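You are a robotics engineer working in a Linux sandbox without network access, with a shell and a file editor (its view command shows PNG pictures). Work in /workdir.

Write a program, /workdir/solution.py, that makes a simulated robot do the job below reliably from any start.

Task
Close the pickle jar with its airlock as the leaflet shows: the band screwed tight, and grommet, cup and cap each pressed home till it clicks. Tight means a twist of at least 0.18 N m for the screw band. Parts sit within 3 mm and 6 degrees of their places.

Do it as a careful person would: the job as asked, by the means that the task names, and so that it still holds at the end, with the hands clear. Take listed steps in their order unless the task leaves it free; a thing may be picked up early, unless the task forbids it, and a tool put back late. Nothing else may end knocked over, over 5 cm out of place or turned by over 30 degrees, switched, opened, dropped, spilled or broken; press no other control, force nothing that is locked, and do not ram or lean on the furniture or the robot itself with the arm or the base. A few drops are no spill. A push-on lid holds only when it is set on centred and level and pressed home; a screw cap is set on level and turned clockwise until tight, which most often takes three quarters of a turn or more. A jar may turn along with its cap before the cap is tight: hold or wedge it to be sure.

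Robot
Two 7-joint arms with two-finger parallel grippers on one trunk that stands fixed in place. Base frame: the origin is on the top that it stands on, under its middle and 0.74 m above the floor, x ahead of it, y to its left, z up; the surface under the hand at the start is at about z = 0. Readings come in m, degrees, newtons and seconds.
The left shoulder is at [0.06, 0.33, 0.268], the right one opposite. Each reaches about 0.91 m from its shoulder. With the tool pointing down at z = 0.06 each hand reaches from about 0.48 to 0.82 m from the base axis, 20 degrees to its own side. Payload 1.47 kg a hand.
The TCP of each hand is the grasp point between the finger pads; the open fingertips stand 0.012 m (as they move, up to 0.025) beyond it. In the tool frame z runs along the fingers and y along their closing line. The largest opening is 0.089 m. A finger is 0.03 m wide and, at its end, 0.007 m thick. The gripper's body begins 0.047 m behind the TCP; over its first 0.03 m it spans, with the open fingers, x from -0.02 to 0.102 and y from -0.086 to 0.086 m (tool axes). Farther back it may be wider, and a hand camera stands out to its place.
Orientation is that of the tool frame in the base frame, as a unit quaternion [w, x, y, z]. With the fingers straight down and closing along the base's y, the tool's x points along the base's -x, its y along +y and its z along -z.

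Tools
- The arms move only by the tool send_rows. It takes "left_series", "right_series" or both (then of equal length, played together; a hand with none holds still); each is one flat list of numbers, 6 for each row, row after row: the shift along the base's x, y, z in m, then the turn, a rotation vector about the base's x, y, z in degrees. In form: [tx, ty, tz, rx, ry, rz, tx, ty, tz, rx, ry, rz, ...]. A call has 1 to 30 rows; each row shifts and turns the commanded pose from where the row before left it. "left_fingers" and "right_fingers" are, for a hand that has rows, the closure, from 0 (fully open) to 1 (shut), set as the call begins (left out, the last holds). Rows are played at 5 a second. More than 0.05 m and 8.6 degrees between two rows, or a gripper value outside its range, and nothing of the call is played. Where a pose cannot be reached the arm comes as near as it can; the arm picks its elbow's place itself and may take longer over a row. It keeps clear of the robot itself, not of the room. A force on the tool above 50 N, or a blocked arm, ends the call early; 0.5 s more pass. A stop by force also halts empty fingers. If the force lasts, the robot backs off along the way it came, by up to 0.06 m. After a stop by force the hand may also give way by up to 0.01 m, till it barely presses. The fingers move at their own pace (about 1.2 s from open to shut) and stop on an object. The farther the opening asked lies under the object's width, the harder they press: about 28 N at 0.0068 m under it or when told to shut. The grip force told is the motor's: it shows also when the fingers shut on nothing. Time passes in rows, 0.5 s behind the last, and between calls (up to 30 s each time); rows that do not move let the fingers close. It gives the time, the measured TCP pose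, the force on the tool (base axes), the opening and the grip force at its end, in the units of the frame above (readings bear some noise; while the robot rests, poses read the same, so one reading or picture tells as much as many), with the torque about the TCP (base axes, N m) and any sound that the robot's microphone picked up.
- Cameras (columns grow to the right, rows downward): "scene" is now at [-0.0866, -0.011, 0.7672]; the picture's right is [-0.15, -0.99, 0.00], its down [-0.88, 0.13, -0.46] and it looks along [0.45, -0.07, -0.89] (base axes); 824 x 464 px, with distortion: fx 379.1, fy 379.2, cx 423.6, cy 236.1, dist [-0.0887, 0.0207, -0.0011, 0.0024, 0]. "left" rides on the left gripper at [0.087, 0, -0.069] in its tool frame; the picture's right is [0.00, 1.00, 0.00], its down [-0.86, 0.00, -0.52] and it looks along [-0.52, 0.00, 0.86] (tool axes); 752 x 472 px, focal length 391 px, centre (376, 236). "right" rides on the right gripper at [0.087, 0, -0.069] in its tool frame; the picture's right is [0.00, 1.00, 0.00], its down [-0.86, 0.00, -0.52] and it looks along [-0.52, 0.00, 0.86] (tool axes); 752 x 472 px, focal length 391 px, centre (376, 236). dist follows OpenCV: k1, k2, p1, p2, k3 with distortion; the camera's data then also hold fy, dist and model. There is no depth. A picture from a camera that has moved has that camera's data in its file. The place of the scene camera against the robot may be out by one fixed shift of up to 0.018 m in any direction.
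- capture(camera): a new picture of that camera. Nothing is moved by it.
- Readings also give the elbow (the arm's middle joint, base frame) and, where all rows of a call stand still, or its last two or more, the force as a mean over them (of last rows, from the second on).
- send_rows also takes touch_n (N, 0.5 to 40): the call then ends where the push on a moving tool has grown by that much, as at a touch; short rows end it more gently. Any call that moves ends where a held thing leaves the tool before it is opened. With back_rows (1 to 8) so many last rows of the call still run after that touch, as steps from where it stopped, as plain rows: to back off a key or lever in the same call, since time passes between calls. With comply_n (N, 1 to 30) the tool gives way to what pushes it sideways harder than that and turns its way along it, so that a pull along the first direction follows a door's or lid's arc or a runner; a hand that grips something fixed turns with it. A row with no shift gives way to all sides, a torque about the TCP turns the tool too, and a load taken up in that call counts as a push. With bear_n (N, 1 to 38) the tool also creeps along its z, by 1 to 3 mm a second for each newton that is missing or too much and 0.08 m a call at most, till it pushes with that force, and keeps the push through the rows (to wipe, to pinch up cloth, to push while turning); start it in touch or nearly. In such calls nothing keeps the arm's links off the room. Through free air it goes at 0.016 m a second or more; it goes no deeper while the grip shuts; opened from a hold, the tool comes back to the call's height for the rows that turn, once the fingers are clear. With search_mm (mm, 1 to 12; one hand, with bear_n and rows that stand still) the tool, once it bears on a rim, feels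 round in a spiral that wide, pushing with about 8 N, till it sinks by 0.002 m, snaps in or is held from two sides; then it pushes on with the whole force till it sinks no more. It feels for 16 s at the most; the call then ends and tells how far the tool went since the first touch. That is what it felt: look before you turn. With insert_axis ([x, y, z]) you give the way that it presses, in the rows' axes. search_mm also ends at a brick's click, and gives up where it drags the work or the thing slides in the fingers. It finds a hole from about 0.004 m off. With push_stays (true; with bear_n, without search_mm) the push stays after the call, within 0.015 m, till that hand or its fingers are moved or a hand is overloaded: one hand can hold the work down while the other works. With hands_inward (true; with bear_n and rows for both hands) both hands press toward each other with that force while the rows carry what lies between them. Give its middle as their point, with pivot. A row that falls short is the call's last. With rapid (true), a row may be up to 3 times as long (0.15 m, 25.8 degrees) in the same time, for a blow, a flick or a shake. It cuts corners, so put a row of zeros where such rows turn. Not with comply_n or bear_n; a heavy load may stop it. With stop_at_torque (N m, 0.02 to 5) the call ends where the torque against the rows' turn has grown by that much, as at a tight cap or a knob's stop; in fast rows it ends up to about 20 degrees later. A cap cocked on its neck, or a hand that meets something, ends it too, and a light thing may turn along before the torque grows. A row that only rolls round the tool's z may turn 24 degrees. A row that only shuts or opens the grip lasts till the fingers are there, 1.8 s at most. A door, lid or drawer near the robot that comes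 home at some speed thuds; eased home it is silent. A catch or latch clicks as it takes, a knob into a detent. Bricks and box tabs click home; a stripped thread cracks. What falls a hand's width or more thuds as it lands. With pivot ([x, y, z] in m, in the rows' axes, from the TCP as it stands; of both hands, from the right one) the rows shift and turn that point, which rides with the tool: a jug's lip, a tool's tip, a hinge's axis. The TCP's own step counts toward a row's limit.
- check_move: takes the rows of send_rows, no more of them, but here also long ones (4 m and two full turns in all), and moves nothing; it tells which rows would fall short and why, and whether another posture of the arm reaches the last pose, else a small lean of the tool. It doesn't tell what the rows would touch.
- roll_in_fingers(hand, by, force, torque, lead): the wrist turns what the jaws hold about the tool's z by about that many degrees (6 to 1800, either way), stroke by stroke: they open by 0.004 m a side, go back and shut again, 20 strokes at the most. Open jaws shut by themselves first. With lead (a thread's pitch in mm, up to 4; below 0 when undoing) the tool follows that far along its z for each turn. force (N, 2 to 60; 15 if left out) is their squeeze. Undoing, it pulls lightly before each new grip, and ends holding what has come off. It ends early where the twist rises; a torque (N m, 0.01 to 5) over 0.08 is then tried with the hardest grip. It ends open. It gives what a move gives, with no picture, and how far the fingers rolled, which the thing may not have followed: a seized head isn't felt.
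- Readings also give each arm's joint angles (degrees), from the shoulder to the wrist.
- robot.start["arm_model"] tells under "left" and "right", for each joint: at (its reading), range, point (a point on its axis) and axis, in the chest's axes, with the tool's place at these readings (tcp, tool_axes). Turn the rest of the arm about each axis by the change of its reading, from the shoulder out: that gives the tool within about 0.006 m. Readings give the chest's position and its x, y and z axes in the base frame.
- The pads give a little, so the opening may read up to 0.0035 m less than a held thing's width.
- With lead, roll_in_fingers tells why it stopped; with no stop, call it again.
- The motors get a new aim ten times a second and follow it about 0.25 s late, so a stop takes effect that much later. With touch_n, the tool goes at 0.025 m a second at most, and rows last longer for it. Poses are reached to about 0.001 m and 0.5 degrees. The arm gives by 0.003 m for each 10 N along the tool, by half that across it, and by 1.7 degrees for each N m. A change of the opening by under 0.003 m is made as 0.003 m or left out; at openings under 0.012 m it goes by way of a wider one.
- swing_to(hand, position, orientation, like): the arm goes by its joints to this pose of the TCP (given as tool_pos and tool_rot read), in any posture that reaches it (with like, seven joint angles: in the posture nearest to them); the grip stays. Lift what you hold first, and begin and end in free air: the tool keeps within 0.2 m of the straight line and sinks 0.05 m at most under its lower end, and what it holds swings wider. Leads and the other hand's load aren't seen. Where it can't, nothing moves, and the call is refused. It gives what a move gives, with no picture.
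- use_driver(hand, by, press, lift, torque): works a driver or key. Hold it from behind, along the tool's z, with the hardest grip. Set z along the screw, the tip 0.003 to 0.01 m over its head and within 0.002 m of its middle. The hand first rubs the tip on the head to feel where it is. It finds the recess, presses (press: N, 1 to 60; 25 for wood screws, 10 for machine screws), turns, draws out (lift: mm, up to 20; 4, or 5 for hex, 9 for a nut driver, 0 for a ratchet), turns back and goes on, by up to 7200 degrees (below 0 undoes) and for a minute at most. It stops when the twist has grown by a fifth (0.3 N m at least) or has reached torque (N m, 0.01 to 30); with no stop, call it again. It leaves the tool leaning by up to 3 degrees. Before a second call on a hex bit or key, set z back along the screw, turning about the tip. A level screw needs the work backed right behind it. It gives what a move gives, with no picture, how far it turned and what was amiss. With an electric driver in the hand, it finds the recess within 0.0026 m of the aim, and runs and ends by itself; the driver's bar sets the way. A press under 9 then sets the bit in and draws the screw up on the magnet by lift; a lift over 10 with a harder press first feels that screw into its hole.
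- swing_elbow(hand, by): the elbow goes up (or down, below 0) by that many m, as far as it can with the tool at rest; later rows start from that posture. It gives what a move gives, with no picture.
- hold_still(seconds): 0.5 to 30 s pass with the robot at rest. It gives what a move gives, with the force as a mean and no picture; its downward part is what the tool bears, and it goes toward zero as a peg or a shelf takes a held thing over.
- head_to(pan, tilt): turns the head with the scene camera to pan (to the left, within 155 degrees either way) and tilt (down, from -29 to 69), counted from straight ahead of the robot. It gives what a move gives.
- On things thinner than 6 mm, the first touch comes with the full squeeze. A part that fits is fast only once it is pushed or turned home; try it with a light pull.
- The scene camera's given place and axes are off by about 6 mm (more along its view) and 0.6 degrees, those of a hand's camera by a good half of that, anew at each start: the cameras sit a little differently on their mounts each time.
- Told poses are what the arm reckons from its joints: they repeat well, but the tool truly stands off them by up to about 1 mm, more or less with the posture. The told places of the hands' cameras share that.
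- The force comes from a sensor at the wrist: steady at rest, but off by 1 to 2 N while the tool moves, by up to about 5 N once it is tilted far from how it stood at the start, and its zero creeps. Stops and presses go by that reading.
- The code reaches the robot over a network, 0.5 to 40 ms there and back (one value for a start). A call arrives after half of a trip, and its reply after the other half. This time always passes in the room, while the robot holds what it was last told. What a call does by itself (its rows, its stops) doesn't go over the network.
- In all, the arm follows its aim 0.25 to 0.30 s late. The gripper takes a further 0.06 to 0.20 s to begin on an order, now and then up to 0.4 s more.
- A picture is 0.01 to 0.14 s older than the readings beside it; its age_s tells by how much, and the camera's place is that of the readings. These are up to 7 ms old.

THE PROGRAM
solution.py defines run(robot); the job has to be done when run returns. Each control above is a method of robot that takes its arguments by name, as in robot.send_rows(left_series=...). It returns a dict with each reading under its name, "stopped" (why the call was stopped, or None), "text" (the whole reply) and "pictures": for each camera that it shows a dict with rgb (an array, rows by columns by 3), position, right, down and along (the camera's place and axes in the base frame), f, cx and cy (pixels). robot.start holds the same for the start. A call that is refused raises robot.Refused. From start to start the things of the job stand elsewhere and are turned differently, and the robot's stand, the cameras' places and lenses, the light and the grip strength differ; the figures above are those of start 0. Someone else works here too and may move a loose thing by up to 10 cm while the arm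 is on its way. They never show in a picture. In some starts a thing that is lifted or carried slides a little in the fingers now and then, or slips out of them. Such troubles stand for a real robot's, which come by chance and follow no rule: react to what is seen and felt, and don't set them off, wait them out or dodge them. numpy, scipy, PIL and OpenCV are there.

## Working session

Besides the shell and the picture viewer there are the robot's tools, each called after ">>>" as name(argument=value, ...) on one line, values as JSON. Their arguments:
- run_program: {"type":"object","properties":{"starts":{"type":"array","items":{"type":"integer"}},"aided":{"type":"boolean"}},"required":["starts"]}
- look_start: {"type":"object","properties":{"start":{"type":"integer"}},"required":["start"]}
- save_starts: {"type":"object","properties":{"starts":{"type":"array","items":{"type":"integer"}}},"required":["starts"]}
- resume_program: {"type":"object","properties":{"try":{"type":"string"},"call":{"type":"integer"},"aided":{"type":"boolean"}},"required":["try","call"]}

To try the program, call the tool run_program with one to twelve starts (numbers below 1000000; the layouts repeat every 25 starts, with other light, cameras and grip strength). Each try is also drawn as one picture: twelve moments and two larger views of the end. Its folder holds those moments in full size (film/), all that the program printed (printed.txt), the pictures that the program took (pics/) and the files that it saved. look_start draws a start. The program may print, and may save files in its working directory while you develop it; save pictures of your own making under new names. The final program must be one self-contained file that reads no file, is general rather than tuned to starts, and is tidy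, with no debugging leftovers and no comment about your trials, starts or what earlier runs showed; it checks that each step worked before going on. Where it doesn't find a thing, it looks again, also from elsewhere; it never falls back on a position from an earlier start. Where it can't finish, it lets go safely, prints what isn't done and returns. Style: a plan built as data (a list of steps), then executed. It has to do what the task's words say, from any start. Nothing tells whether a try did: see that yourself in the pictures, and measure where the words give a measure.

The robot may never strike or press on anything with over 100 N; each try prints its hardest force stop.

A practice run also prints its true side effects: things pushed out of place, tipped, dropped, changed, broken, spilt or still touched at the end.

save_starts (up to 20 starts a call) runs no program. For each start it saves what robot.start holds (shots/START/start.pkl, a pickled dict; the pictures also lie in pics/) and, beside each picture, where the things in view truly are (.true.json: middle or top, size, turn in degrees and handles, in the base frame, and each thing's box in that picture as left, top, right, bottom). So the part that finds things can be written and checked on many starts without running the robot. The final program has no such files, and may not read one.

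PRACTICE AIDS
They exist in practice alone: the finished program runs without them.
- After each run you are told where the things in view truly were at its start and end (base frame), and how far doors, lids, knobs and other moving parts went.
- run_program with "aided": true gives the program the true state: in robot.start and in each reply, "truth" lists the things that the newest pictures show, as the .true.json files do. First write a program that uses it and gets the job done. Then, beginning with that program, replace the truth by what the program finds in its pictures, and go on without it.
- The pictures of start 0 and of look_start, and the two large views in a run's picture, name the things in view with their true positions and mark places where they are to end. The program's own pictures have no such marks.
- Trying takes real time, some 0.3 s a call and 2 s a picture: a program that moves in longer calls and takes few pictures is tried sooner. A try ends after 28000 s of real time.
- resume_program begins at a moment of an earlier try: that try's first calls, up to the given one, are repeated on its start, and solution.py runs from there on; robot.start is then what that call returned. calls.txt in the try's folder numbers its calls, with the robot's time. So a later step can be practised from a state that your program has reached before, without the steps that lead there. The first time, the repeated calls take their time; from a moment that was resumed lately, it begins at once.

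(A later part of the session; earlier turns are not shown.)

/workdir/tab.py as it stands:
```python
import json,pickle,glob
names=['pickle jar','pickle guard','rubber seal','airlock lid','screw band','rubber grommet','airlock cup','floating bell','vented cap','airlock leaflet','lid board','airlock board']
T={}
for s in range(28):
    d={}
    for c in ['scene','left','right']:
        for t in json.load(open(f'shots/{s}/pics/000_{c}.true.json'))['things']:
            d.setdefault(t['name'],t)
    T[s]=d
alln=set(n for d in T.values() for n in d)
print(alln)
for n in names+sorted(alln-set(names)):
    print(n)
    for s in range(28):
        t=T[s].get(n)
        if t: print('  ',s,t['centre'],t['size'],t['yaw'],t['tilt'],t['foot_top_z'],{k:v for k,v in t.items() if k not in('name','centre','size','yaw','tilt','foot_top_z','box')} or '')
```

View /workdir/tmp/sheet0.png

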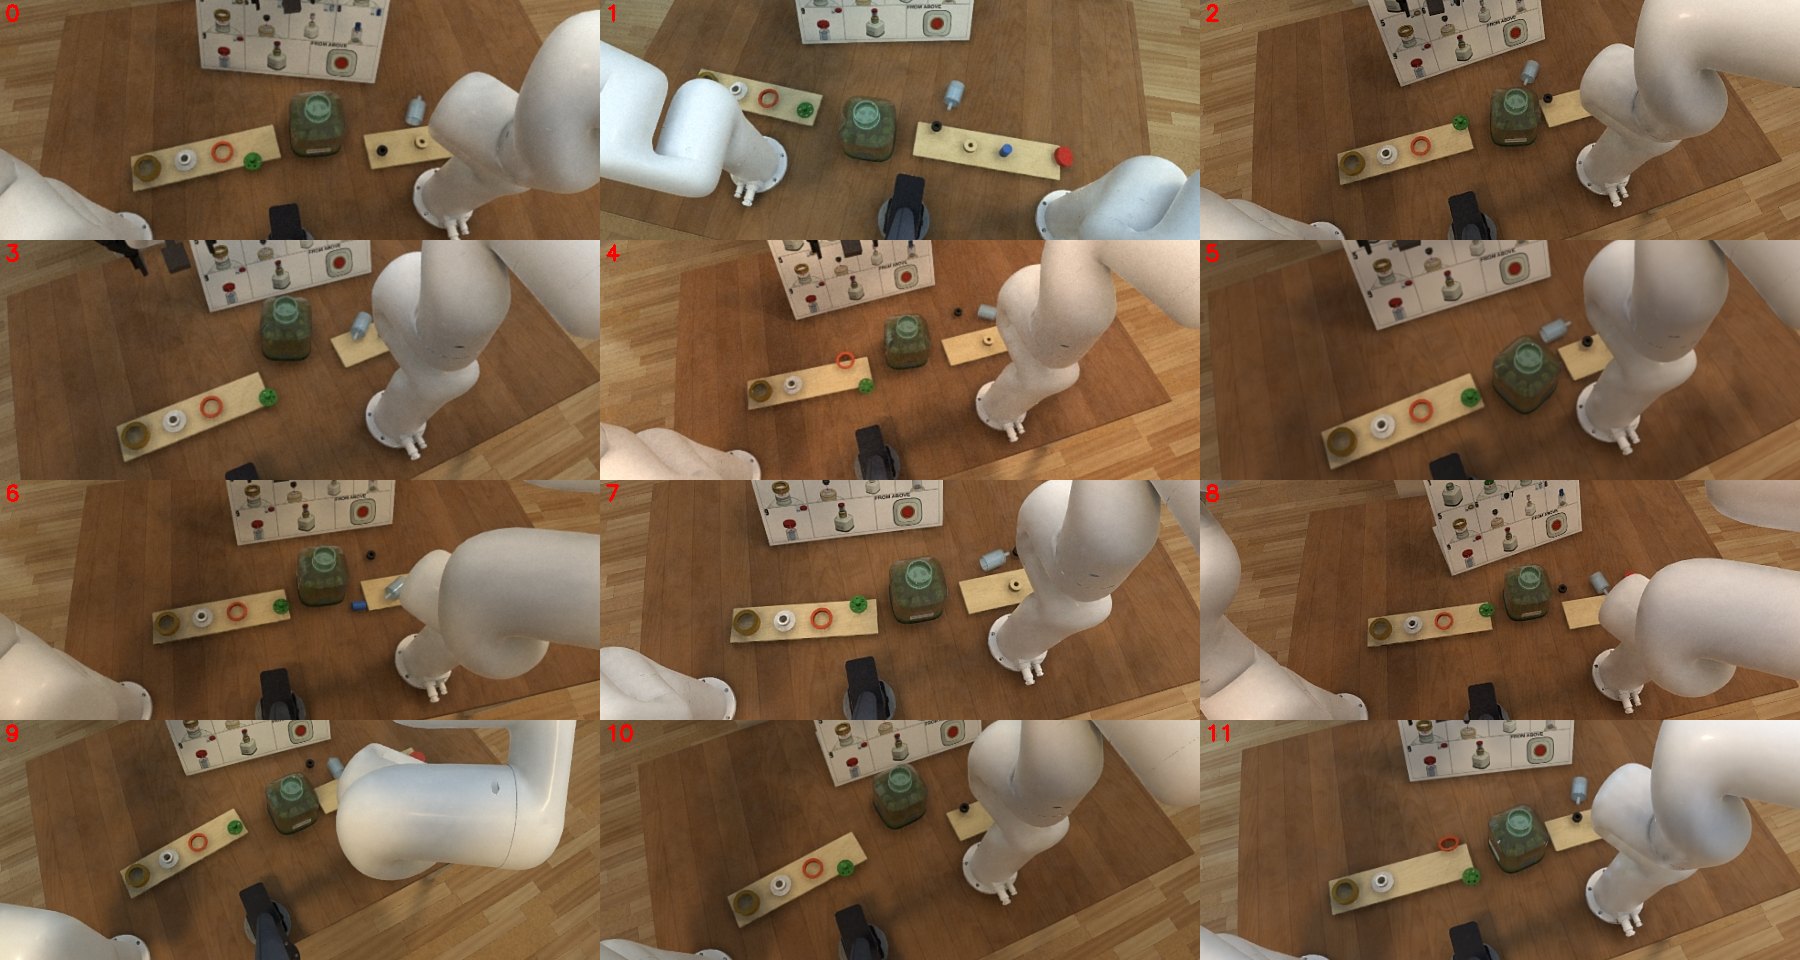

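View /workdir/tmp/sheet1.png

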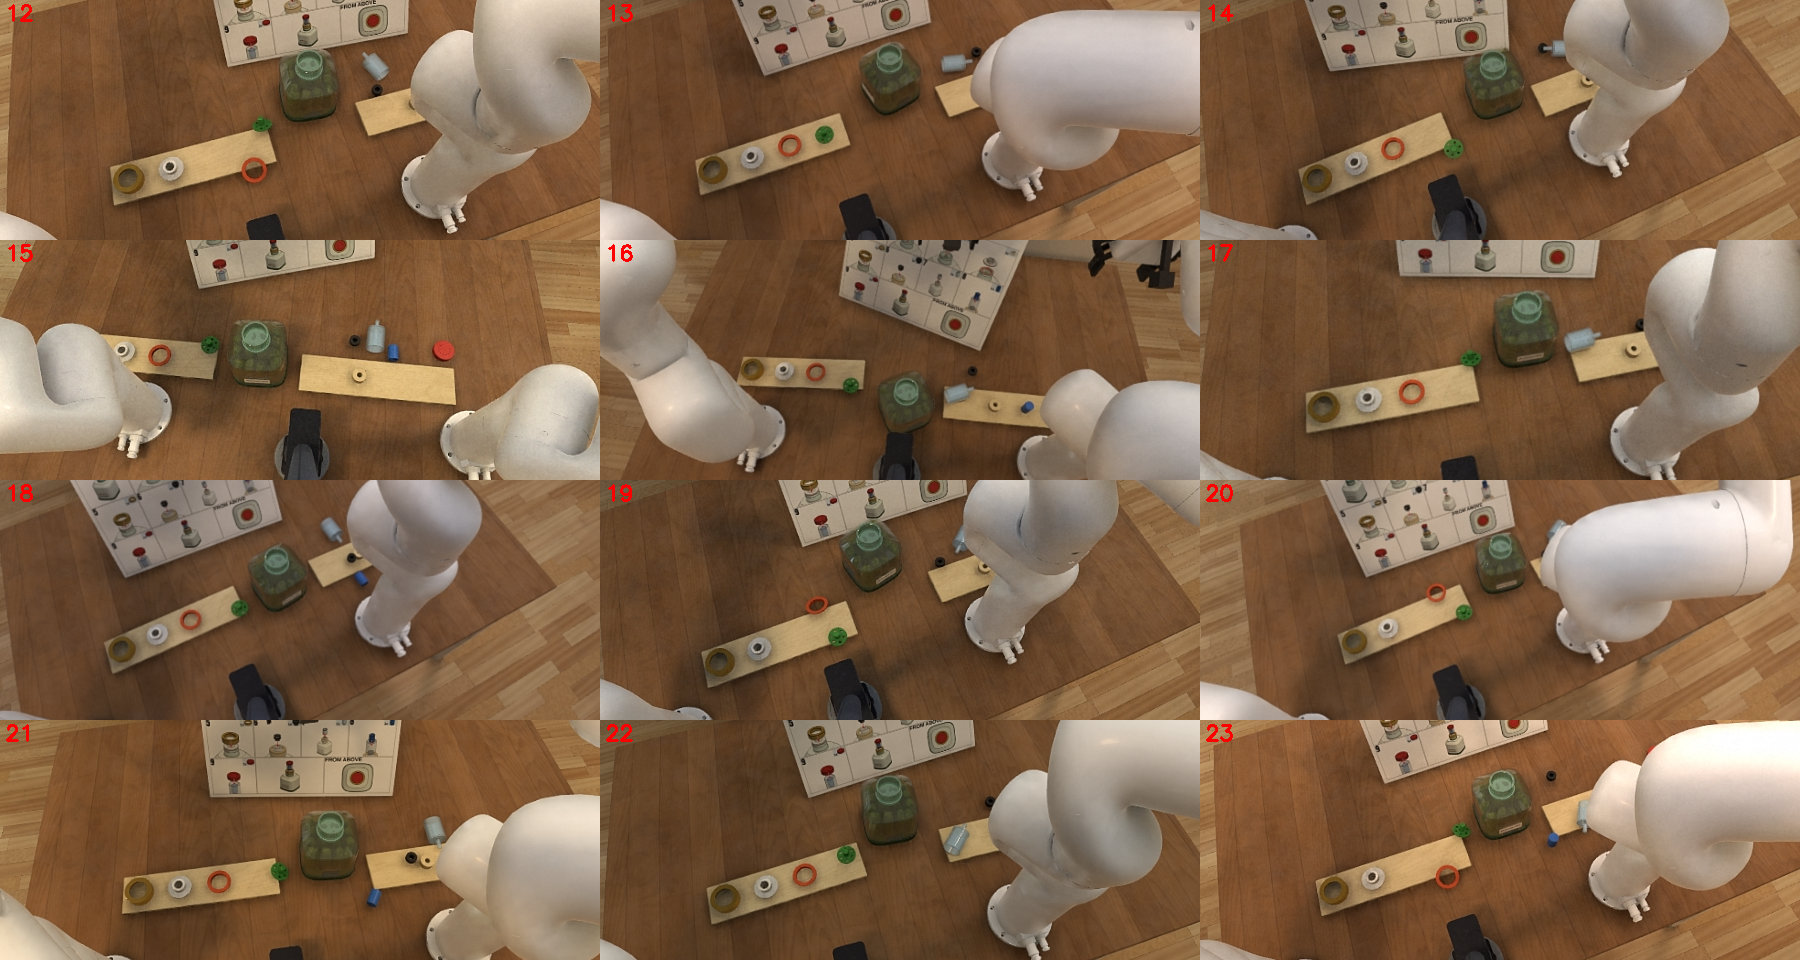

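```bash
cd /workdir
python3 - <<'E'
import pickle,numpy as np
from scipy.spatial.transform import Rotation as R
np.set_printoptions(precision=4,suppress=True)
for s in (0,1,2):
  d=pickle.load(open(f'shots/{s}/start.pkl','rb'))
  for h in ('left','right'):
    m=d['arm_model'][h]
    P=np.array(m['point']);A=np.array(m['axis']);q=np.array(m['at'])
    tcp=np.array(m['tcp']);ax=np.array(m['tool_axes'])
    # go back to zero
    for i in range(7):
        r=R.from_rotvec(A[i]/np.linalg.norm(A[i])*np.radians(-q[i]))
        for j in range(i+1,7):
            P[j]=r.apply(P[j]-P[i])+P[i];A[j]=r.apply(A[j])
        tcp=r.apply(tcp-P[i])+P[i];ax=r.apply(ax)
    print(s,h);print(np.hstack([P,A]));print(tcp,ax.ravel())
for s in range(28):
  d=pickle.load(open(f'shots/{s}/start.pkl','rb'))
  print(s,d['left_tool_pos'],d['left_joint angles'],d['right_tool_pos'],d['right_joint angles'],d['head pan, tilt'],np.round(d['pictures']['scene']['position'],3),d['pictures']['scene']['f'],d['pictures']['left']['f'],d['pictures']['right']['f'])
E
```

```text
0 left
[[ 0.06    0.33    0.      0.      0.     -1.    ]
 [ 0.06    0.33    0.      0.      1.      0.    ]
 [ 0.06    0.3299  0.2931 -0.0001  0.     -1.    ]
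 [ 0.1125  0.33    0.293   0.0001  1.     -0.    ]
 [ 0.0351  0.33    0.6355  0.     -0.     -1.    ]
 [ 0.0351  0.33    0.6355  0.0001  1.      0.    ]
 [-0.041   0.33    0.7325  0.     -0.     -1.    ]]
[-0.0411  0.3301  0.8823] [-1.      0.0001 -0.     -0.0001 -1.      0.     -0.      0.      1.    ]
0 right
[[ 0.06   -0.33    0.      0.      0.      1.    ]
 [ 0.06   -0.33    0.      0.0001  1.      0.    ]
 [ 0.06   -0.33    0.2931  0.     -0.      1.    ]
 [ 0.1125 -0.33    0.293  -0.      1.      0.    ]
 [ 0.035  -0.33    0.6355  0.0001 -0.      1.    ]
 [ 0.035  -0.33    0.6355 -0.0001  1.      0.    ]
 [-0.041  -0.33    0.7325  0.0002  0.      1.    ]]
[-0.041  -0.33    0.8823] [-1.     -0.0001  0.0002  0.0001 -1.      0.      0.0002  0.      1.    ]
1 left
[[ 0.06    0.33    0.      0.      0.     -1.    ]
 [ 0.06    0.33    0.      0.0001  1.      0.    ]
 [ 0.06    0.33    0.293  -0.0001  0.     -1.    ]
 [ 0.1125  0.33    0.2931  0.      1.      0.    ]
 [ 0.0351  0.3299  0.6357 -0.0002  0.     -1.    ]
 [ 0.0351  0.3299  0.6357  0.0001  1.      0.0001]
 [-0.0408  0.33    0.7326 -0.0001 -0.     -1.    ]]
[-0.0407  0.3301  0.8824] [-1.      0.0001  0.0001 -0.0001 -1.      0.      0.0001  0.      1.    ]
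1 right
[[ 0.06   -0.33    0.      0.      0.      1.    ]
 [ 0.06   -0.33    0.     -0.      1.      0.    ]
 [ 0.06   -0.33    0.293  -0.     -0.      0.9999]
 [ 0.1126 -0.33    0.2931 -0.0002  1.     -0.    ]
 [ 0.0351 -0.3301  0.6355 -0.0001 -0.0001  1.    ]
 [ 0.0351 -0.3301  0.6355 -0.0003  1.      0.    ]
 [-0.0409 -0.3301  0.7325 -0.     -0.0001  1.    ]]
[-0.0409 -0.3302  0.8823] [-1.     -0.0004 -0.      0.0004 -1.     -0.0001 -0.     -0.0001  1.    ]
2 left
[[ 0.06    0.33    0.      0.      0.     -1.    ]
 [ 0.06    0.33    0.      0.0001  1.      0.    ]
 [ 0.0601  0.33    0.293  -0.0001 -0.     -1.    ]
 [ 0.1125  0.33    0.293   0.0002  1.     -0.    ]
 [ 0.035   0.33    0.6354 -0.0001 -0.0001 -1.    ]
 [ 0.035   0.33    0.6354  0.0002  1.     -0.    ]
 [-0.041   0.33    0.7325 -0.0002 -0.0001 -1.    ]]
[-0.041   0.33    0.8823] [-1.      0.0002  0.0002 -0.0002 -1.      0.0001  0.0002  0.0001  1.    ]
2 right
[[ 0.06   -0.33    0.      0.      0.      1.    ]
 [ 0.06   -0.33    0.     -0.      1.      0.    ]
 [ 0.06   -0.3301  0.293   0.0001  0.      1.    ]
 [ 0.1126 -0.33    0.293  -0.      1.      0.    ]
 [ 0.0351 -0.3301  0.6356  0.0001 -0.0001  1.0001]
 [ 0.0351 -0.3301  0.6356 -0.      1.      0.0001]
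 [-0.0409 -0.3301  0.7326  0.0002 -0.0001  1.    ]]
[-0.0408 -0.3301  0.8824] [-1.     -0.      0.0002  0.     -1.     -0.0001  0.0002 -0.0001  1.    ]
0 [0.3889, -0.049, 0.2852] [44.9, 4.5, 4.3, 102.3, -0.3, 73.2, -130.7] [0.3493, -0.5371, 0.3401] [-51.1, -24.4, 12.2, 121.6, 5.1, 82.4, 139.3] [-8.5, 62.8] [-0.087 -0.011  0.767] 379.1 391.1 391.1
1 [0.416, 0.2033, 0.2881] [83.7, -34.7, -50.6, 125.2, -26.5, 79.6, -136.1] [0.3719, -0.1231, 0.325] [57.1, -21.8, -19.3, 121.3, -7.2, 79.5, -139.6] [11.2, 65.3] [-0.091  0.014  0.764] 367.2 391.1 391.1
2 [0.3894, -0.0389, 0.2975] [43.5, 3.0, 4.9, 102.0, -0.2, 75.0, -131.6] [0.3774, -0.5178, 0.3339] [-57.9, -23.4, 21.9, 120.6, 8.7, 81.3, 141.1] [-16.7, 62.0] [-0.088 -0.022  0.768] 339.6 391.1 391.1
3 [0.3192, -0.0301, 0.3748] [49.0, -6.1, 4.9, 99.6, 0.5, 86.5, -126.1] [0.0685, -0.7302, 0.3647] [-86.0, -14.8, -2.3, 109.8, -0.5, 84.9, 91.8] [-23.6, 62.2] [-0.091 -0.03   0.768] 379.5 391.1 391.1
4 [0.3174, -0.0444, 0.3788] [49.4, -3.9, 5.8, 96.5, 0.4, 87.4, -124.8] [0.1864, -0.7096, 0.3836] [-88.5, -14.7, 14.2, 106.2, 3.6, 88.1, 105.1] [-15.6, 63.3] [-0.089 -0.02   0.766] 318.7 391.1 391.1
5 [0.3164, -0.0544, 0.3719] [51.3, -2.6, 4.9, 96.2, 0.2, 86.4, -123.7] [0.0683, -0.7302, 0.301] [-84.6, -15.3, -3.7, 120.7, -1.0, 74.5, 92.1] [-22.1, 62.9] [-0.091 -0.028  0.767] 400.7 391.1 391.1
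6 [0.3874, -0.0575, 0.2982] [42.7, 5.5, 7.5, 98.9, -0.7, 75.7, -129.6] [0.3701, -0.4017, 0.3519] [-50.2, -35.5, 25.8, 124.4, 14.6, 88.4, 150.8] [-10.2, 62.2] [-0.086 -0.013  0.768] 351.5 391.1 391.1
7 [0.319, -0.0264, 0.3728] [47.8, -6.8, 5.7, 100.5, 0.7, 86.2, -126.6] [0.0683, -0.7305, 0.3208] [-87.6, -15.3, -1.1, 117.6, -0.3, 77.7, 91.5] [-12.4, 65.7] [-0.092 -0.015  0.764] 368.0 391.1 391.1
8 [0.3848, -0.0738, 0.3862] [47.0, 9.8, 4.8, 78.9, -0.8, 91.3, -128.2] [0.3613, -0.4219, 0.3716] [-53.2, -35.2, 24.4, 121.3, 13.8, 91.2, 147.6] [-10.4, 61.1] [-0.084 -0.014  0.769] 319.1 391.1 391.1
9 [0.4621, -0.0259, 0.2977] [31.5, 11.7, 11.3, 91.3, -2.3, 77.3, -136.8] [0.3055, -0.4261, 0.2876] [-53.5, -47.9, 22.4, 142.7, 16.5, 83.3, 139.9] [-26.2, 66.1] [-0.098 -0.03   0.763] 324.4 391.1 391.1
10 [0.3886, -0.048, 0.326] [44.2, 4.3, 5.0, 95.8, -0.3, 80.0, -130.7] [0.0683, -0.7305, 0.3377] [-79.5, -15.3, -8.0, 114.7, -2.1, 80.5, 93.1] [-22.9, 65.5] [-0.096 -0.027  0.764] 345.5 391.1 391.1
11 [0.3879, -0.0534, 0.3172] [42.7, 4.9, 7.1, 96.5, -0.6, 78.7, -130.1] [0.3747, -0.5202, 0.3426] [-58.6, -23.6, 21.8, 119.3, 8.6, 82.7, 140.5] [-16.8, 63.0] [-0.089 -0.022  0.767] 363.2 391.1 391.1
12 [0.4632, -0.0024, 0.2937] [30.4, 8.7, 10.0, 95.7, -1.6, 75.7, -139.4] [0.4012, -0.5, 0.2982] [-62.5, -22.4, 30.3, 124.2, 11.4, 75.7, 143.1] [-16.1, 62.5] [-0.088 -0.021  0.768] 411.5 391.1 391.1
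13 [0.4632, -0.012, 0.3514] [31.4, 10.7, 10.3, 83.7, -1.9, 85.7, -138.3] [0.3488, -0.4035, 0.3826] [-53.8, -38.7, 24.8, 121.1, 15.4, 94.8, 147.3] [-20.6, 63.3] [-0.091 -0.026  0.766] 388.6 391.1 391.1
14 [0.3914, -0.0132, 0.3777] [41.8, 0.5, 4.3, 91.8, -0.3, 87.5, -134.3] [0.415, -0.5012, 0.3793] [-62.1, -18.4, 29.5, 108.0, 8.9, 88.1, 145.8] [-22.0, 66.0] [-0.096 -0.026  0.763] 374.8 391.1 391.1
15 [0.3593, 0.1569, 0.3697] [61.2, -28.0, -22.9, 117.7, -10.5, 88.2, -138.8] [0.3443, -0.1865, 0.3826] [62.9, -33.8, -24.2, 118.6, -13.2, 92.7, -138.3] [5.0, 66.0] [-0.091  0.006  0.763] 386.0 391.1 391.1
16 [0.3884, -0.0491, 0.3258] [45.1, 4.4, 4.2, 95.7, -0.3, 79.9, -130.7] [0.3791, -0.3868, 0.2975] [-45.8, -35.1, 27.3, 133.1, 15.6, 79.3, 154.2] [5.9, 62.5] [-0.086  0.008  0.768] 330.5 391.1 391.1
17 [0.3845, -0.0762, 0.38] [44.6, 9.9, 7.8, 80.0, -1.3, 90.3, -127.7] [0.0682, -0.7305, 0.3255] [-86.6, -15.3, -2.0, 116.7, -0.5, 78.5, 91.7] [-11.0, 62.5] [-0.086 -0.014  0.768] 434.5 391.1 391.1
18 [0.3891, -0.0422, 0.3319] [43.2, 3.5, 5.5, 95.7, -0.4, 80.8, -131.3] [0.4363, -0.47, 0.3803] [-70.5, -19.6, 40.3, 106.2, 12.6, 89.0, 147.9] [-26.1, 64.7] [-0.096 -0.031  0.765] 355.3 391.1 391.1
19 [0.4632, -0.0104, 0.357] [35.8, 10.5, 5.0, 83.0, -0.9, 86.5, -139.2] [0.186, -0.7097, 0.361] [-67.4, -15.0, -3.7, 110.7, -0.9, 84.2, 109.3] [-20.4, 65.7] [-0.095 -0.024  0.764] 384.6 391.1 391.1
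20 [0.4628, -0.0065, 0.3431] [31.2, 9.6, 9.8, 86.4, -1.6, 84.1, -138.9] [0.3695, -0.3856, 0.3177] [-50.2, -38.4, 28.8, 131.0, 17.5, 84.0, 151.2] [-23.8, 63.5] [-0.093 -0.03   0.766] 338.5 391.1 391.1
21 [0.3858, -0.0679, 0.3191] [46.9, 6.9, 4.1, 93.7, -0.4, 79.4, -129.0] [0.3684, -0.4226, 0.326] [-51.0, -34.9, 25.0, 128.8, 14.2, 83.6, 148.4] [-8.0, 60.0] [-0.082 -0.011  0.771] 403.5 391.1 391.1
22 [0.4619, -0.0268, 0.3137] [32.1, 11.9, 10.9, 88.4, -2.3, 80.0, -136.9] [0.377, -0.5177, 0.3432] [-58.0, -23.2, 21.8, 119.0, 8.6, 82.9, 141.1] [-16.1, 62.1] [-0.088 -0.021  0.768] 401.4 391.1 391.1
23 [0.39, -0.0363, 0.2978] [43.4, 2.7, 4.7, 102.3, -0.2, 75.0, -131.8] [0.3717, -0.4188, 0.3053] [-49.4, -34.5, 25.4, 131.9, 14.4, 80.2, 149.4] [-19.8, 63.6] [-0.091 -0.025  0.766] 388.2 391.1 391.1
24 [0.4624, -0.0202, 0.3634] [32.9, 12.2, 9.6, 79.8, -2.0, 88.2, -137.6] [0.0685, -0.7304, 0.2869] [-86.5, -15.1, -2.0, 122.8, -0.6, 72.2, 91.7] [-26.2, 65.8] [-0.098 -0.031  0.763] 397.7 391.1 391.1
25 [0.3835, -0.0764, 0.3234] [39.9, 8.2, 12.7, 91.5, -1.8, 80.5, -127.3] [0.3732, -0.521, 0.3025] [-57.9, -23.8, 22.0, 126.1, 9.0, 76.3, 140.2] [-9.9, 64.5] [-0.089 -0.012  0.765] 330.9 391.1 391.1
26 [0.3684, 0.133, 0.3432] [69.8, -25.7, -29.1, 119.2, -12.3, 83.8, -135.4] [0.3745, -0.1146, 0.332] [54.0, -19.9, -16.2, 118.9, -5.5, 80.3, -140.4] [10.2, 56.9] [-0.078  0.015  0.775] 326.6 391.1 391.1
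27 [0.4549, -0.0837, 0.2957] [44.5, 19.1, 2.3, 81.3, -0.7, 79.7, -133.2] [0.3946, -0.4902, 0.3284] [-61.1, -24.6, 28.5, 121.1, 11.5, 81.0, 143.3] [-6.8, 64.3] [-0.089 -0.008  0.765] 335.3 391.1 391.1
```

```bash
cd /workdir; mkdir -p dev; cat > dev/kin.py <<'E'
import numpy as np
from scipy.spatial.transform import Rotation as Rot
P0=np.array([[0,0,0],[0,0,0],[0,0,.293],[.0525,0,.293],[-.025,0,.6355],[-.025,0,.6355],[-.101,0,.7325]])
TCP0=np.array([-.101,0,.8823]);R0=np.diag([-1.,-1,1])
LO=np.radians([-175,-116,-175,-3,-175,-95,-175]);HI=np.radians([175,118,175,181,175,178,175])
SH={'left':np.array([.06,.33,.268]),'right':np.array([.06,-.33,.268])}
def axes(h):
    s=-1 if h=='left' else 1
    return np.array([[0,0,s],[0,1,0]]*3+[[0,0,s]],float)
def rod(a,t):
    K=np.array([[0,-a[2],a[1]],[a[2],0,-a[0]],[-a[1],a[0],0]])
    return np.eye(3)+np.sin(t)*K+(1-np.cos(t))*K@K
def fk(h,q):
    A=axes(h);R=np.eye(3);t=SH[h].copy();ps=[];ax=[]
    for i in range(7):
        p=R@P0[i]+t;ps.append(p);ax.append(R@A[i])
        R=R@rod(A[i],q[i]);t=p-R@P0[i]
    return R@TCP0+t,R@R0,np.array(ps),np.array(ax)
def ik(h,p,R,q0,it=80):
    q=np.array(q0,float)
    for k in range(it):
        pp,RR,ps,ax=fk(h,q)
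        e=np.r_[p-pp,0.3*Rot.from_matrix(R@RR.T).as_rotvec()]
        if np.linalg.norm(e)<1e-5: return q
        J=np.vstack([np.cross(ax,pp-ps).T,0.3*ax.T])
        dq=J.T@np.linalg.solve(J@J.T+1e-4*np.eye(6),e)
        m=np.abs(dq).max()
        if m>0.3:dq*=0.3/m
        q=np.clip(q+dq,LO+.02,HI-.02)
    return None
def quat(R):
    x,y,z,w=Rot.from_matrix(R).as_quat();return [float(w),float(x),float(y),float(z)]
def mat(q):
    return Rot.from_quat([q[1],q[2],q[3],q[0]]).as_matrix()
DOWN=np.diag([-1.,1,-1])
def Rz(a): return rod([0,0,1],np.radians(a))
def Ry(a): return rod([0,1,0],np.radians(a))
def Rx(a): return rod([1,0,0],np.radians(a))
CAMP=np.array([.087,0,-.069]);CAMA=np.array([-.518,0,.855])
def view_pose(target,R,dist):
    return np.array(target)-R@CAMA*dist-R@CAMP
E
cat > solution.py <<'E'
import sys,os,time,pickle
import numpy as np
sys.path.insert(0,'/workdir/dev')
from kin import *
def run(robot):
    print(os.getcwd(),[a for a in dir(robot) if not a.startswith('_')])
    st=robot.start
    last=st
    def go(h,p,R):
        nonlocal last
        p0=np.array(last[h+'_tool_pos']);Ra=mat(last[h+'_tool_rot'])
        rv=np.degrees(Rot.from_matrix(R@Ra.T).as_rotvec());d=p-p0
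        n=int(max(np.linalg.norm(d)/.04,np.linalg.norm(rv)/8))+1
        t=time.time()
        r=robot.send_rows(**{h+'_series':list(np.r_[d,rv]/n)*n})
        print('GO',h,p,time.time()-t,list(r.keys()),list(r.get('pictures',{}).keys()));print(r['text'])
        last={**last,**r}
        return r
    def cap(h):
        t=time.time()
        r=robot.capture(camera=h);print('CAP',time.time()-t,r['text'],list(r.keys()))
    go('left',np.array([.3,-.05,.33]),DOWN)
    R=Rz(-14)@Ry(-20)@DOWN
    go('left',view_pose([.47,-.068,.14],R,.29),R);cap('left')
    go('left',view_pose([.47,.03,.19],R,.19),R);cap('left')
    go('left',view_pose([.43,-.16,.19],R,.19),R);cap('left')
    go('left',np.array([.3,-.05,.3]),DOWN)
    go('left',view_pose([.244,-.091,.14],DOWN,.13),DOWN);cap('left')
    R=Ry(25)@DOWN
    go('left',view_pose([.244,-.091,.14],R,.15),R);cap('left')
    go('left',np.array([.25,.05,.25]),DOWN)
    for t in ([.195,.051,.02],[.224,.114,.02],[.216,.193,.02]):
        go('left',view_pose(t,DOWN,.14),DOWN);cap('left')
    go('right',view_pose([.263,-.328,.02],DOWN,.3),DOWN);cap('right')
    go('right',view_pose([.263,-.328,.02],DOWN,.15),DOWN);cap('right')
    go('right',view_pose([.264,-.434,.01],DOWN,.14),DOWN);cap('right')
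    print(robot.check_move(right_series=[-.1,0,0,0,0,0]))
E
```

```text
(no output)
```

>>> run_program(starts=[0], aided=true)

```text
start 0: the program ran to its end; ended at 21 s after 26 calls; force stops 0; side effects: none; picture: runs/004_start0/film.png
truly, at the start (base frame, m): pickle jar middle [0.244, -0.091, 0.07], turned -93.0 degrees; pickle guard middle [0.195, 0.051, 0.021], turned -165.0 degrees; rubber seal middle [0.224, 0.114, 0.014], turned -84.0 degrees; airlock lid middle [0.216, 0.193, 0.019], turned -84.0 degrees; screw band middle [0.208, 0.275, 0.019], turned -84.0 degrees; rubber grommet middle [0.175, -0.224, 0.019], turned -173.0 degrees; airlock cup middle [0.263, -0.328, 0.019], turned -28.0 degrees; vented cap middle [0.264, -0.434, 0.007], turned 2.0 degrees; airlock leaflet middle [0.494, -0.074, 0.133], turned -104.0 degrees; lid board middle [0.22, 0.153, 0.005], turned -84.0 degrees; airlock board middle [0.182, -0.355, 0.012], turned -90.0 degrees
truly, at the end (base frame, m): pickle jar middle [0.244, -0.091, 0.07], turned -93.0 degrees; pickle guard middle [0.195, 0.051, 0.021], turned -165.0 degrees; rubber seal middle [0.224, 0.114, 0.014], turned -84.0 degrees; airlock lid middle [0.216, 0.193, 0.019], turned -84.0 degrees; screw band middle [0.208, 0.275, 0.019], turned -84.0 degrees; rubber grommet middle [0.175, -0.224, 0.019], turned -173.0 degrees; airlock cup middle [0.263, -0.328, 0.019], turned -28.0 degrees; vented cap middle [0.264, -0.434, 0.007], turned 2.0 degrees; lid board middle [0.22, 0.153, 0.005], turned -84.0 degrees; airlock board middle [0.182, -0.355, 0.012], turned -90.0 degrees; airlock leaflet middle [0.494, -0.074, 0.133], turned -104.0 degrees
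ol_rot: [-0.002, 0.0, 1.0, 0.002]
right_force: [0.5, 0.1, -0.1]
right_moment: [-0.01, 0.07, 0.0]
right_width: 0.0888
right_gripper_force: 0.0
right_joint angles: [-47.4, -28.9, 28.7, 172.9, 23.8, 35.6, 138.4]
right_elbow: [0.01, -0.238, 0.5469]
right joints allow a turn about the tool's z of: [40.0, -360.0]
chest position: [-0.0001, 0.0001, 0.2681]
chest axes: [[1.0, 0.0, 0.0], [0.0, 1.0, 0.0], [0.0, 0.0, 1.0]]
head pan, tilt: [-8.5, 62.8]
CAP 0.48354387283325195 taken ['stopped', 'text', 'taken', 'truth', 'pictures']
{'stopped': None, 'text': 'right hand would fall short: row 1 (row 1: joint 4, 7 at its end (1 is at the shoulder); short by 0.037 m and 0.0 degrees; another posture of the arm reaches the last pose)', 'right hand would fall short': 'row 1 (row 1: joint 4, 7 at its end (1 is at the shoulder); short by 0.037 m and 0.0 degrees; another posture of the arm reaches the last pose)', 'truth': [{'name': 'pickle jar', 'centre': [0.244, -0.091, 0.07], 'size': [0.113, 0.113, 0.14], 'yaw': -93.0, 'tilt': 0, 'foot_top_z': [0.0, 0.14]}, {'name': 'pickle guard', 'centre': [0.195, 0.051, 0.021], 'size': [0.039, 0.039, 0.021], 'yaw': -165.0, 'tilt': 0, 'foot_top_z': [0.01, 0.031]}, {'name': 'rubber seal', 'centre': [0.224, 0.114, 0.014], 'size': [0.048, 0.048, 0.008], 'yaw': -84.0, 'tilt': 0, 'foot_top_z': [0.01, 0.018]}, {'name': 'airlock lid', 'centre': [0.216, 0.193, 0.019], 'size': [0.048, 0.048, 0.018], 'yaw': -84.0, 'tilt': 0, 'foot_top_z': [0.01, 0.028]}, {'name': 'screw band', 'centre': [0.208, 0.275, 0.019], 'size': [0.055, 0.055, 0.017], 'yaw': -84.0, 'tilt': 0, 'foot_top_z': [0.01, 0.027]}, {'name': 'rubber grommet', 'centre': [0.175, -0.224, 0.019], 'size': [0.023, 0.023, 0.017], 'yaw': -173.0, 'tilt': 0, 'foot_top_z': [0.01, 0.027]}, {'name': 'airlock cup', 'centre':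 [0.263, -0.328, 0.019], 'size': [0.038, 0.038, 0.068], 'yaw': -28.0, 'tilt': 90, 'foot_top_z': [0.0, 0.038]}, {'name': 'vented cap', 'centre': [0.264, -0.434, 0.007], 'size': [0.044, 0.044, 0.013], 'yaw': 2.0, 'tilt': 0, 'foot_top_z': [0.0, 0.013]}, {'name': 'lid board', 'centre': [0.22, 0.153, 0.005], 'size': [0.32, 0.08, 0.01], 'yaw': -84.0, 'tilt': 0, 'foot_top_z': [0.0, 0.01]}, {'name': 'airlock board', 'centre': [0.182, -0.355, 0.012], 'size': [0.32, 0.08, 0.024], 'yaw': -90.0, 'tilt': 0, 'foot_top_z': [0.0, 0.024]}, {'name': 'airlock leaflet', 'centre': [0.494, -0.074, 0.133], 'size': [0.42, 0.193, 0.265], 'yaw': -104.0, 'tilt': 0, 'foot_top_z': [0.0, 0.265]}], 'pictures': {}}
```

```bash
cd /workdir/runs/004_start0; ls . pics film; head -60 printed.txt | cut -c1-400; grep -E "^(GO|CAP)" printed.txt | cut -c1-100; grep -E "tool_pos" printed.txt | grep -v GO| cut -c1-100 | head -40; cat calls.txt | cut -c1-150 | head
```

```text
.:
calls.txt
film
film.png
pics
printed.txt
solution.py

film:
00_0s.png
01_0s.png
02_6s.png
03_6s.png
04_6s.png
05_12s.png
06_12s.png
07_18s.png
08_18s.png
09_18s.png
10_21s.png
11_21s.png

pics:
000_left.json
000_left.png
000_right.json
000_right.png
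000_scene.json
000_scene.png
003_left.json
003_left.png
005_left.json
005_left.png
008_left.json
008_left.png
011_left.json
011_left.png
013_left.json
013_left.png
017_left.json
017_left.png
019_left.json
019_left.png
021_left.json
021_left.png
024_right.json
024_right.png
026_right.json
026_right.png
028_right.json
028_right.png
/workdir/runs/004_start0 ['Refused', 'start']
GO left [ 0.3  -0.05  0.33] 1.110999345779419 ['stopped', 'text', 'time_s', 'left_tool_pos', 'left_tool_rot', 'left_force', 'left_moment', 'left_width', 'left_gripper_force', 'left_joint angles', 'left_elbow', 'right_tool_pos', 'right_tool_rot', 'right_force', 'right_moment', 'right_width', 'right_gripper_force', 'right_joint angles', 'right_elbow', "left joints allow a turn about the tool's z of"
time_s: 1.3
left_tool_pos: [0.2999, -0.0497, 0.3303]
left_tool_rot: [0.001, 0.0, 1.0, -0.002]
left_force: [0.1, -0.6, 0.0]
left_moment: [0.07, 0.02, 0.0]
left_width: 0.0888
left_gripper_force: 0.0
left_joint angles: [48.3, -6.1, 8.9, 106.8, 1.0, 79.0, -123.1]
left_elbow: [0.0669, 0.3089, 0.5649]
right_tool_pos: [0.3493, -0.5371, 0.3401]
right_tool_rot: [0.0, 0.0, 1.0, 0.0]
right_force: [0.0, 0.1, 0.1]
right_moment: [-0.02, -0.01, 0.0]
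right_width: 0.0888
right_gripper_force: 0.1
right_joint angles: [-51.1, -24.4, 12.2, 121.6, 5.1, 82.4, 139.3]
right_elbow: [0.0221, -0.2651, 0.556]
left joints allow a turn about the tool's z of: [50.0, -300.0]
chest position: [-0.0001, 0.0001, 0.2681]
chest axes: [[1.0, 0.0, 0.0], [0.0, 1.0, 0.0], [0.0, 0.0, 1.0]]
head pan, tilt: [-8.5, 62.8]
GO left [ 0.35297082 -0.03882135  0.28653548] 1.1866264343261719 ['stopped', 'text', 'time_s', 'left_tool_pos', 'left_tool_rot', 'left_force', 'left_moment', 'left_width', 'left_gripper_force', 'left_joint angles', 'left_elbow', 'right_tool_pos', 'right_tool_rot', 'right_force', 'right_moment', 'right_width', 'right_gripper_force', 'right_joint angles', 'right_elbow', "left joints allow a turn abo
time_s: 2.8
left_tool_pos: [0.3535, -0.0391, 0.2865]
left_tool_rot: [0.17, 0.119, 0.978, -0.018]
left_force: [-0.3, -0.4, -0.2]
left_moment: [0.07, -0.05, 0.02]
left_width: 0.0888
left_gripper_force: 0.0
left_joint angles: [47.1, -12.2, 9.1, 125.1, -14.3, 53.2, -130.5]
left_elbow: [0.046, 0.3319, 0.565]
right_tool_pos: [0.3494, -0.5371, 0.3401]
right_tool_rot: [0.0, 0.0, 1.0, 0.0]
right_force: [0.1, 0.0, 0.0]
right_moment: [0.0, 0.01, -0.01]
right_width: 0.0888
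right_gripper_force: 0.0
right_joint angles: [-51.1, -24.4, 12.2, 121.6, 5.1, 82.4, 139.3]
right_elbow: [0.0221, -0.2651, 0.556]
left joints allow a turn about the tool's z of: [50.0, -350.0]
chest position: [-0.0001, 0.0001, 0.2681]
chest axes: [[1.0, 0.0, 0.0], [0.0, 1.0, 0.0], [0.0, 0.0, 1.0]]
head pan, tilt: [-8.5, 62.8]
CAP 0.6170215606689453 taken ['stopped', 'text', 'taken', 'truth', 'pictures']
GO left [0.42857509 0.04032839 0.27390841] 0.9577455520629883 ['stopped', 'text', 'time_s', 'left_tool_pos', 'left_tool_rot', 'left_force', 'left_moment', 'left_width', 'left_gripper_force', 'left_joint angles', 'left_elbow', 'right_tool_pos', 'right_tool_rot', 'right_force', 'right_moment', 'right_width', 'right_gripper_force', 'right_joint angles', 'right_elbow', "left joints allow a turn about 
time_s: 4.0
left_tool_pos: [0.4285, 0.0409, 0.2733]
left_tool_rot: [0.174, 0.12, 0.977, -0.022]
left_force: [-0.2, -0.4, -0.4]
left_moment: [0.07, -0.04, 0.02]
left_width: 0.0888
left_gripper_force: 0.1
left_joint angles: [42.1, -14.4, -0.6, 130.5, -12.8, 46.4, -145.1]
left_elbow: [0.0439, 0.3449, 0.565]
right_tool_pos: [0.3494, -0.5371, 0.3401]
right_tool_rot: [0.0, 0.0, 1.0, 0.0]
right_force: [-0.1, 0.0, -0.1]
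right_moment: [0.0, -0.01, 0.0]
GO left [ 0.3  -0.05  0.33] 1.110999345779419 ['stopped', 'text', 'time_s', 'left_tool_pos', 'left_t
GO left [ 0.35297082 -0.03882135  0.28653548] 1.1866264343261719 ['stopped', 'text', 'time_s', 'left
CAP 0.6170215606689453 taken ['stopped', 'text', 'taken', 'truth', 'pictures']
GO left [0.42857509 0.04032839 0.27390841] 0.9577455520629883 ['stopped', 'text', 'time_s', 'left_to
CAP 0.4267771244049072 taken ['stopped', 'text', 'taken', 'truth', 'pictures']
GO left [ 0.38857509 -0.14967161  0.27390841] 1.2625548839569092 ['stopped', 'text', 'time_s', 'left
CAP 0.8276607990264893 taken ['stopped', 'text', 'taken', 'truth', 'pictures']
GO left [ 0.3  -0.05  0.3 ] 1.2705442905426025 ['stopped', 'text', 'time_s', 'left_tool_pos', 'left_
GO left [ 0.26366 -0.091    0.18215] 1.0456955432891846 ['stopped', 'text', 'time_s', 'left_tool_pos
CAP 0.5056507587432861 taken ['stopped', 'text', 'taken', 'truth', 'pictures']
GO left [ 0.27746879 -0.091       0.18976839] 1.0812556743621826 ['stopped', 'text', 'time_s', 'left
CAP 0.49179863929748535 taken ['stopped', 'text', 'taken', 'truth', 'pictures']
GO left [0.25 0.05 0.25] 1.6321296691894531 ['stopped', 'text', 'time_s', 'left_tool_pos', 'left_too
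GO left [0.20948 0.051   0.0707 ] 2.1658823490142822 ['stopped', 'text', 'time_s', 'left_tool_pos', 
CAP 0.5052223205566406 taken ['stopped', 'text', 'taken', 'truth', 'pictures']
GO left [0.23848 0.114   0.0707 ] 0.91640305519104 ['stopped', 'text', 'time_s', 'left_tool_pos', 'l
CAP 0.44045186042785645 taken ['stopped', 'text', 'taken', 'truth', 'pictures']
GO left [0.23048 0.193   0.0707 ] 0.752082109451294 ['stopped', 'text', 'time_s', 'left_tool_pos', '
CAP 0.4127159118652344 taken ['stopped', 'text', 'taken', 'truth', 'pictures']
GO right [ 0.1946 -0.328   0.2075] 1.8440470695495605 ['stopped', 'text', 'time_s', 'left_tool_pos',
CAP 0.638458251953125 taken ['stopped', 'text', 'taken', 'truth', 'pictures']
GO right [ 0.2723  -0.328    0.07925] 0.6193826198577881 ['stopped', 'text', 'time_s', 'left_tool_po
CAP 0.43485331535339355 taken ['stopped', 'text', 'taken', 'truth', 'pictures']
GO right [ 0.27848 -0.434    0.0607 ] 1.4038944244384766 ['stopped', 'text', 'time_s', 'left_tool_po
CAP 0.48354387283325195 taken ['stopped', 'text', 'taken', 'truth', 'pictures']
left_tool_pos: [0.2999, -0.0497, 0.3303]
right_tool_pos: [0.3493, -0.5371, 0.3401]
left_tool_pos: [0.3535, -0.0391, 0.2865]
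right_tool_pos: [0.3494, -0.5371, 0.3401]
left_tool_pos: [0.4285, 0.0409, 0.2733]
right_tool_pos: [0.3494, -0.5371, 0.3401]
left_tool_pos: [0.3885, -0.1503, 0.2737]
right_tool_pos: [0.3493, -0.5371, 0.3401]
left_tool_pos: [0.2994, -0.0496, 0.3005]
right_tool_pos: [0.3494, -0.537, 0.3401]
left_tool_pos: [0.2639, -0.0912, 0.1823]
right_tool_pos: [0.3493, -0.5371, 0.3401]
left_tool_pos: [0.2773, -0.0904, 0.1896]
right_tool_pos: [0.3493, -0.5371, 0.3401]
left_tool_pos: [0.2508, 0.0493, 0.2505]
right_tool_pos: [0.3493, -0.5372, 0.3401]
left_tool_pos: [0.2103, 0.0521, 0.0697]
right_tool_pos: [0.3493, -0.5371, 0.3401]
left_tool_pos: [0.2381, 0.1138, 0.0704]
right_tool_pos: [0.3494, -0.537, 0.3401]
left_tool_pos: [0.2301, 0.193, 0.0709]
right_tool_pos: [0.3494, -0.5371, 0.3401]
left_tool_pos: [0.2303, 0.193, 0.0713]
right_tool_pos: [0.2154, -0.3568, 0.2252]
left_tool_pos: [0.2303, 0.1929, 0.0713]
right_tool_pos: [0.2166, -0.357, 0.2242]
left_tool_pos: [0.2302, 0.193, 0.0713]
right_tool_pos: [0.278, -0.4337, 0.0608]
1 1.3 s send_rows
2 2.8 s send_rows
3 2.8 s capture
4 4.0 s send_rows
5 4.0 s capture
6 5.5 s send_rows
7 5.5 s capture
8 7.1 s send_rows
9 8.5 s send_rows
10 8.5 s capture
```

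```bash
cd /workdir; python3 -c "
import cv2,numpy as np
p='runs/004_start0/pics/'
L=lambda n:cv2.imread(p+n+'.png')
cv2.imwrite('tmp/a.png',np.vstack([cv2.resize(L(n)[::-1,::-1],None,fx=1.5,fy=1.5,interpolation=cv2.INTER_CUBIC) for n in ('003_left','005_left')]))
cv2.imwrite('tmp/b.png',np.vstack([np.hstack([L('011_left'),L('013_left')]),np.hstack([L('017_left'),L('021_left')]),np.hstack([L('026_right'),L('028_right')])]))
"; grep -A14 "GO right" runs/004_start0/printed.txt | cut -c1-300 | head -50
```

```text
GO right [ 0.1946 -0.328   0.2075] 1.8440470695495605 ['stopped', 'text', 'time_s', 'left_tool_pos', 'left_tool_rot', 'left_force', 'left_moment', 'left_width', 'left_gripper_force', 'left_joint angles', 'left_elbow', 'right_tool_pos', 'right_tool_rot', 'right_force', 'right_moment', 'right_width', 
time_s: 18.4
left_tool_pos: [0.2303, 0.193, 0.0713]
left_tool_rot: [-0.001, 0.001, 1.0, -0.001]
left_force: [0.0, -0.5, -0.2]
left_moment: [0.08, 0.0, 0.0]
left_width: 0.0888
left_gripper_force: 0.0
left_joint angles: [37.9, -37.2, 1.3, 177.7, 1.5, 39.4, -142.3]
left_elbow: [-0.048, 0.412, 0.533]
right_tool_pos: [0.2154, -0.3568, 0.2252]
right_tool_rot: [0.0, -0.001, 1.0, -0.001]
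right_force: [0.1, -0.1, 0.2]
right_moment: [0.01, 0.02, 0.0]
right_width: 0.0888
--
GO right [ 0.2723  -0.328    0.07925] 0.6193826198577881 ['stopped', 'text', 'time_s', 'left_tool_pos', 'left_tool_rot', 'left_force', 'left_moment', 'left_width', 'left_gripper_force', 'left_joint angles', 'left_elbow', 'right_tool_pos', 'right_tool_rot', 'right_force', 'right_moment', 'right_width
time_s: 19.2
left_tool_pos: [0.2303, 0.1929, 0.0713]
left_tool_rot: [0.0, 0.001, 1.0, -0.002]
left_force: [0.1, -0.6, -0.3]
left_moment: [0.1, 0.02, -0.01]
left_width: 0.0888
left_gripper_force: 0.1
left_joint angles: [37.9, -37.2, 1.3, 177.7, 1.5, 39.4, -142.3]
left_elbow: [-0.048, 0.412, 0.533]
right_tool_pos: [0.2166, -0.357, 0.2242]
right_tool_rot: [0.0, -0.001, 1.0, 0.0]
right_force: [-0.1, -0.1, 0.3]
right_moment: [0.01, -0.01, 0.01]
right_width: 0.0888
--
GO right [ 0.27848 -0.434    0.0607 ] 1.4038944244384766 ['stopped', 'text', 'time_s', 'left_tool_pos', 'left_tool_rot', 'left_force', 'left_moment', 'left_width', 'left_gripper_force', 'left_joint angles', 'left_elbow', 'right_tool_pos', 'right_tool_rot', 'right_force', 'right_moment', 'right_width
time_s: 20.7
left_tool_pos: [0.2302, 0.193, 0.0713]
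left_tool_rot: [0.0, 0.001, 1.0, -0.002]
left_force: [0.1, -0.7, -0.3]
left_moment: [0.1, 0.01, -0.01]
left_width: 0.0888
left_gripper_force: 0.0
left_joint angles: [37.9, -37.2, 1.3, 177.8, 1.5, 39.4, -142.3]
left_elbow: [-0.048, 0.412, 0.533]
right_tool_pos: [0.278, -0.4337, 0.0608]
right_tool_rot: [-0.002, 0.0, 1.0, 0.002]
right_force: [0.5, 0.1, -0.1]
right_moment: [-0.01, 0.07, 0.0]
right_width: 0.0888
```

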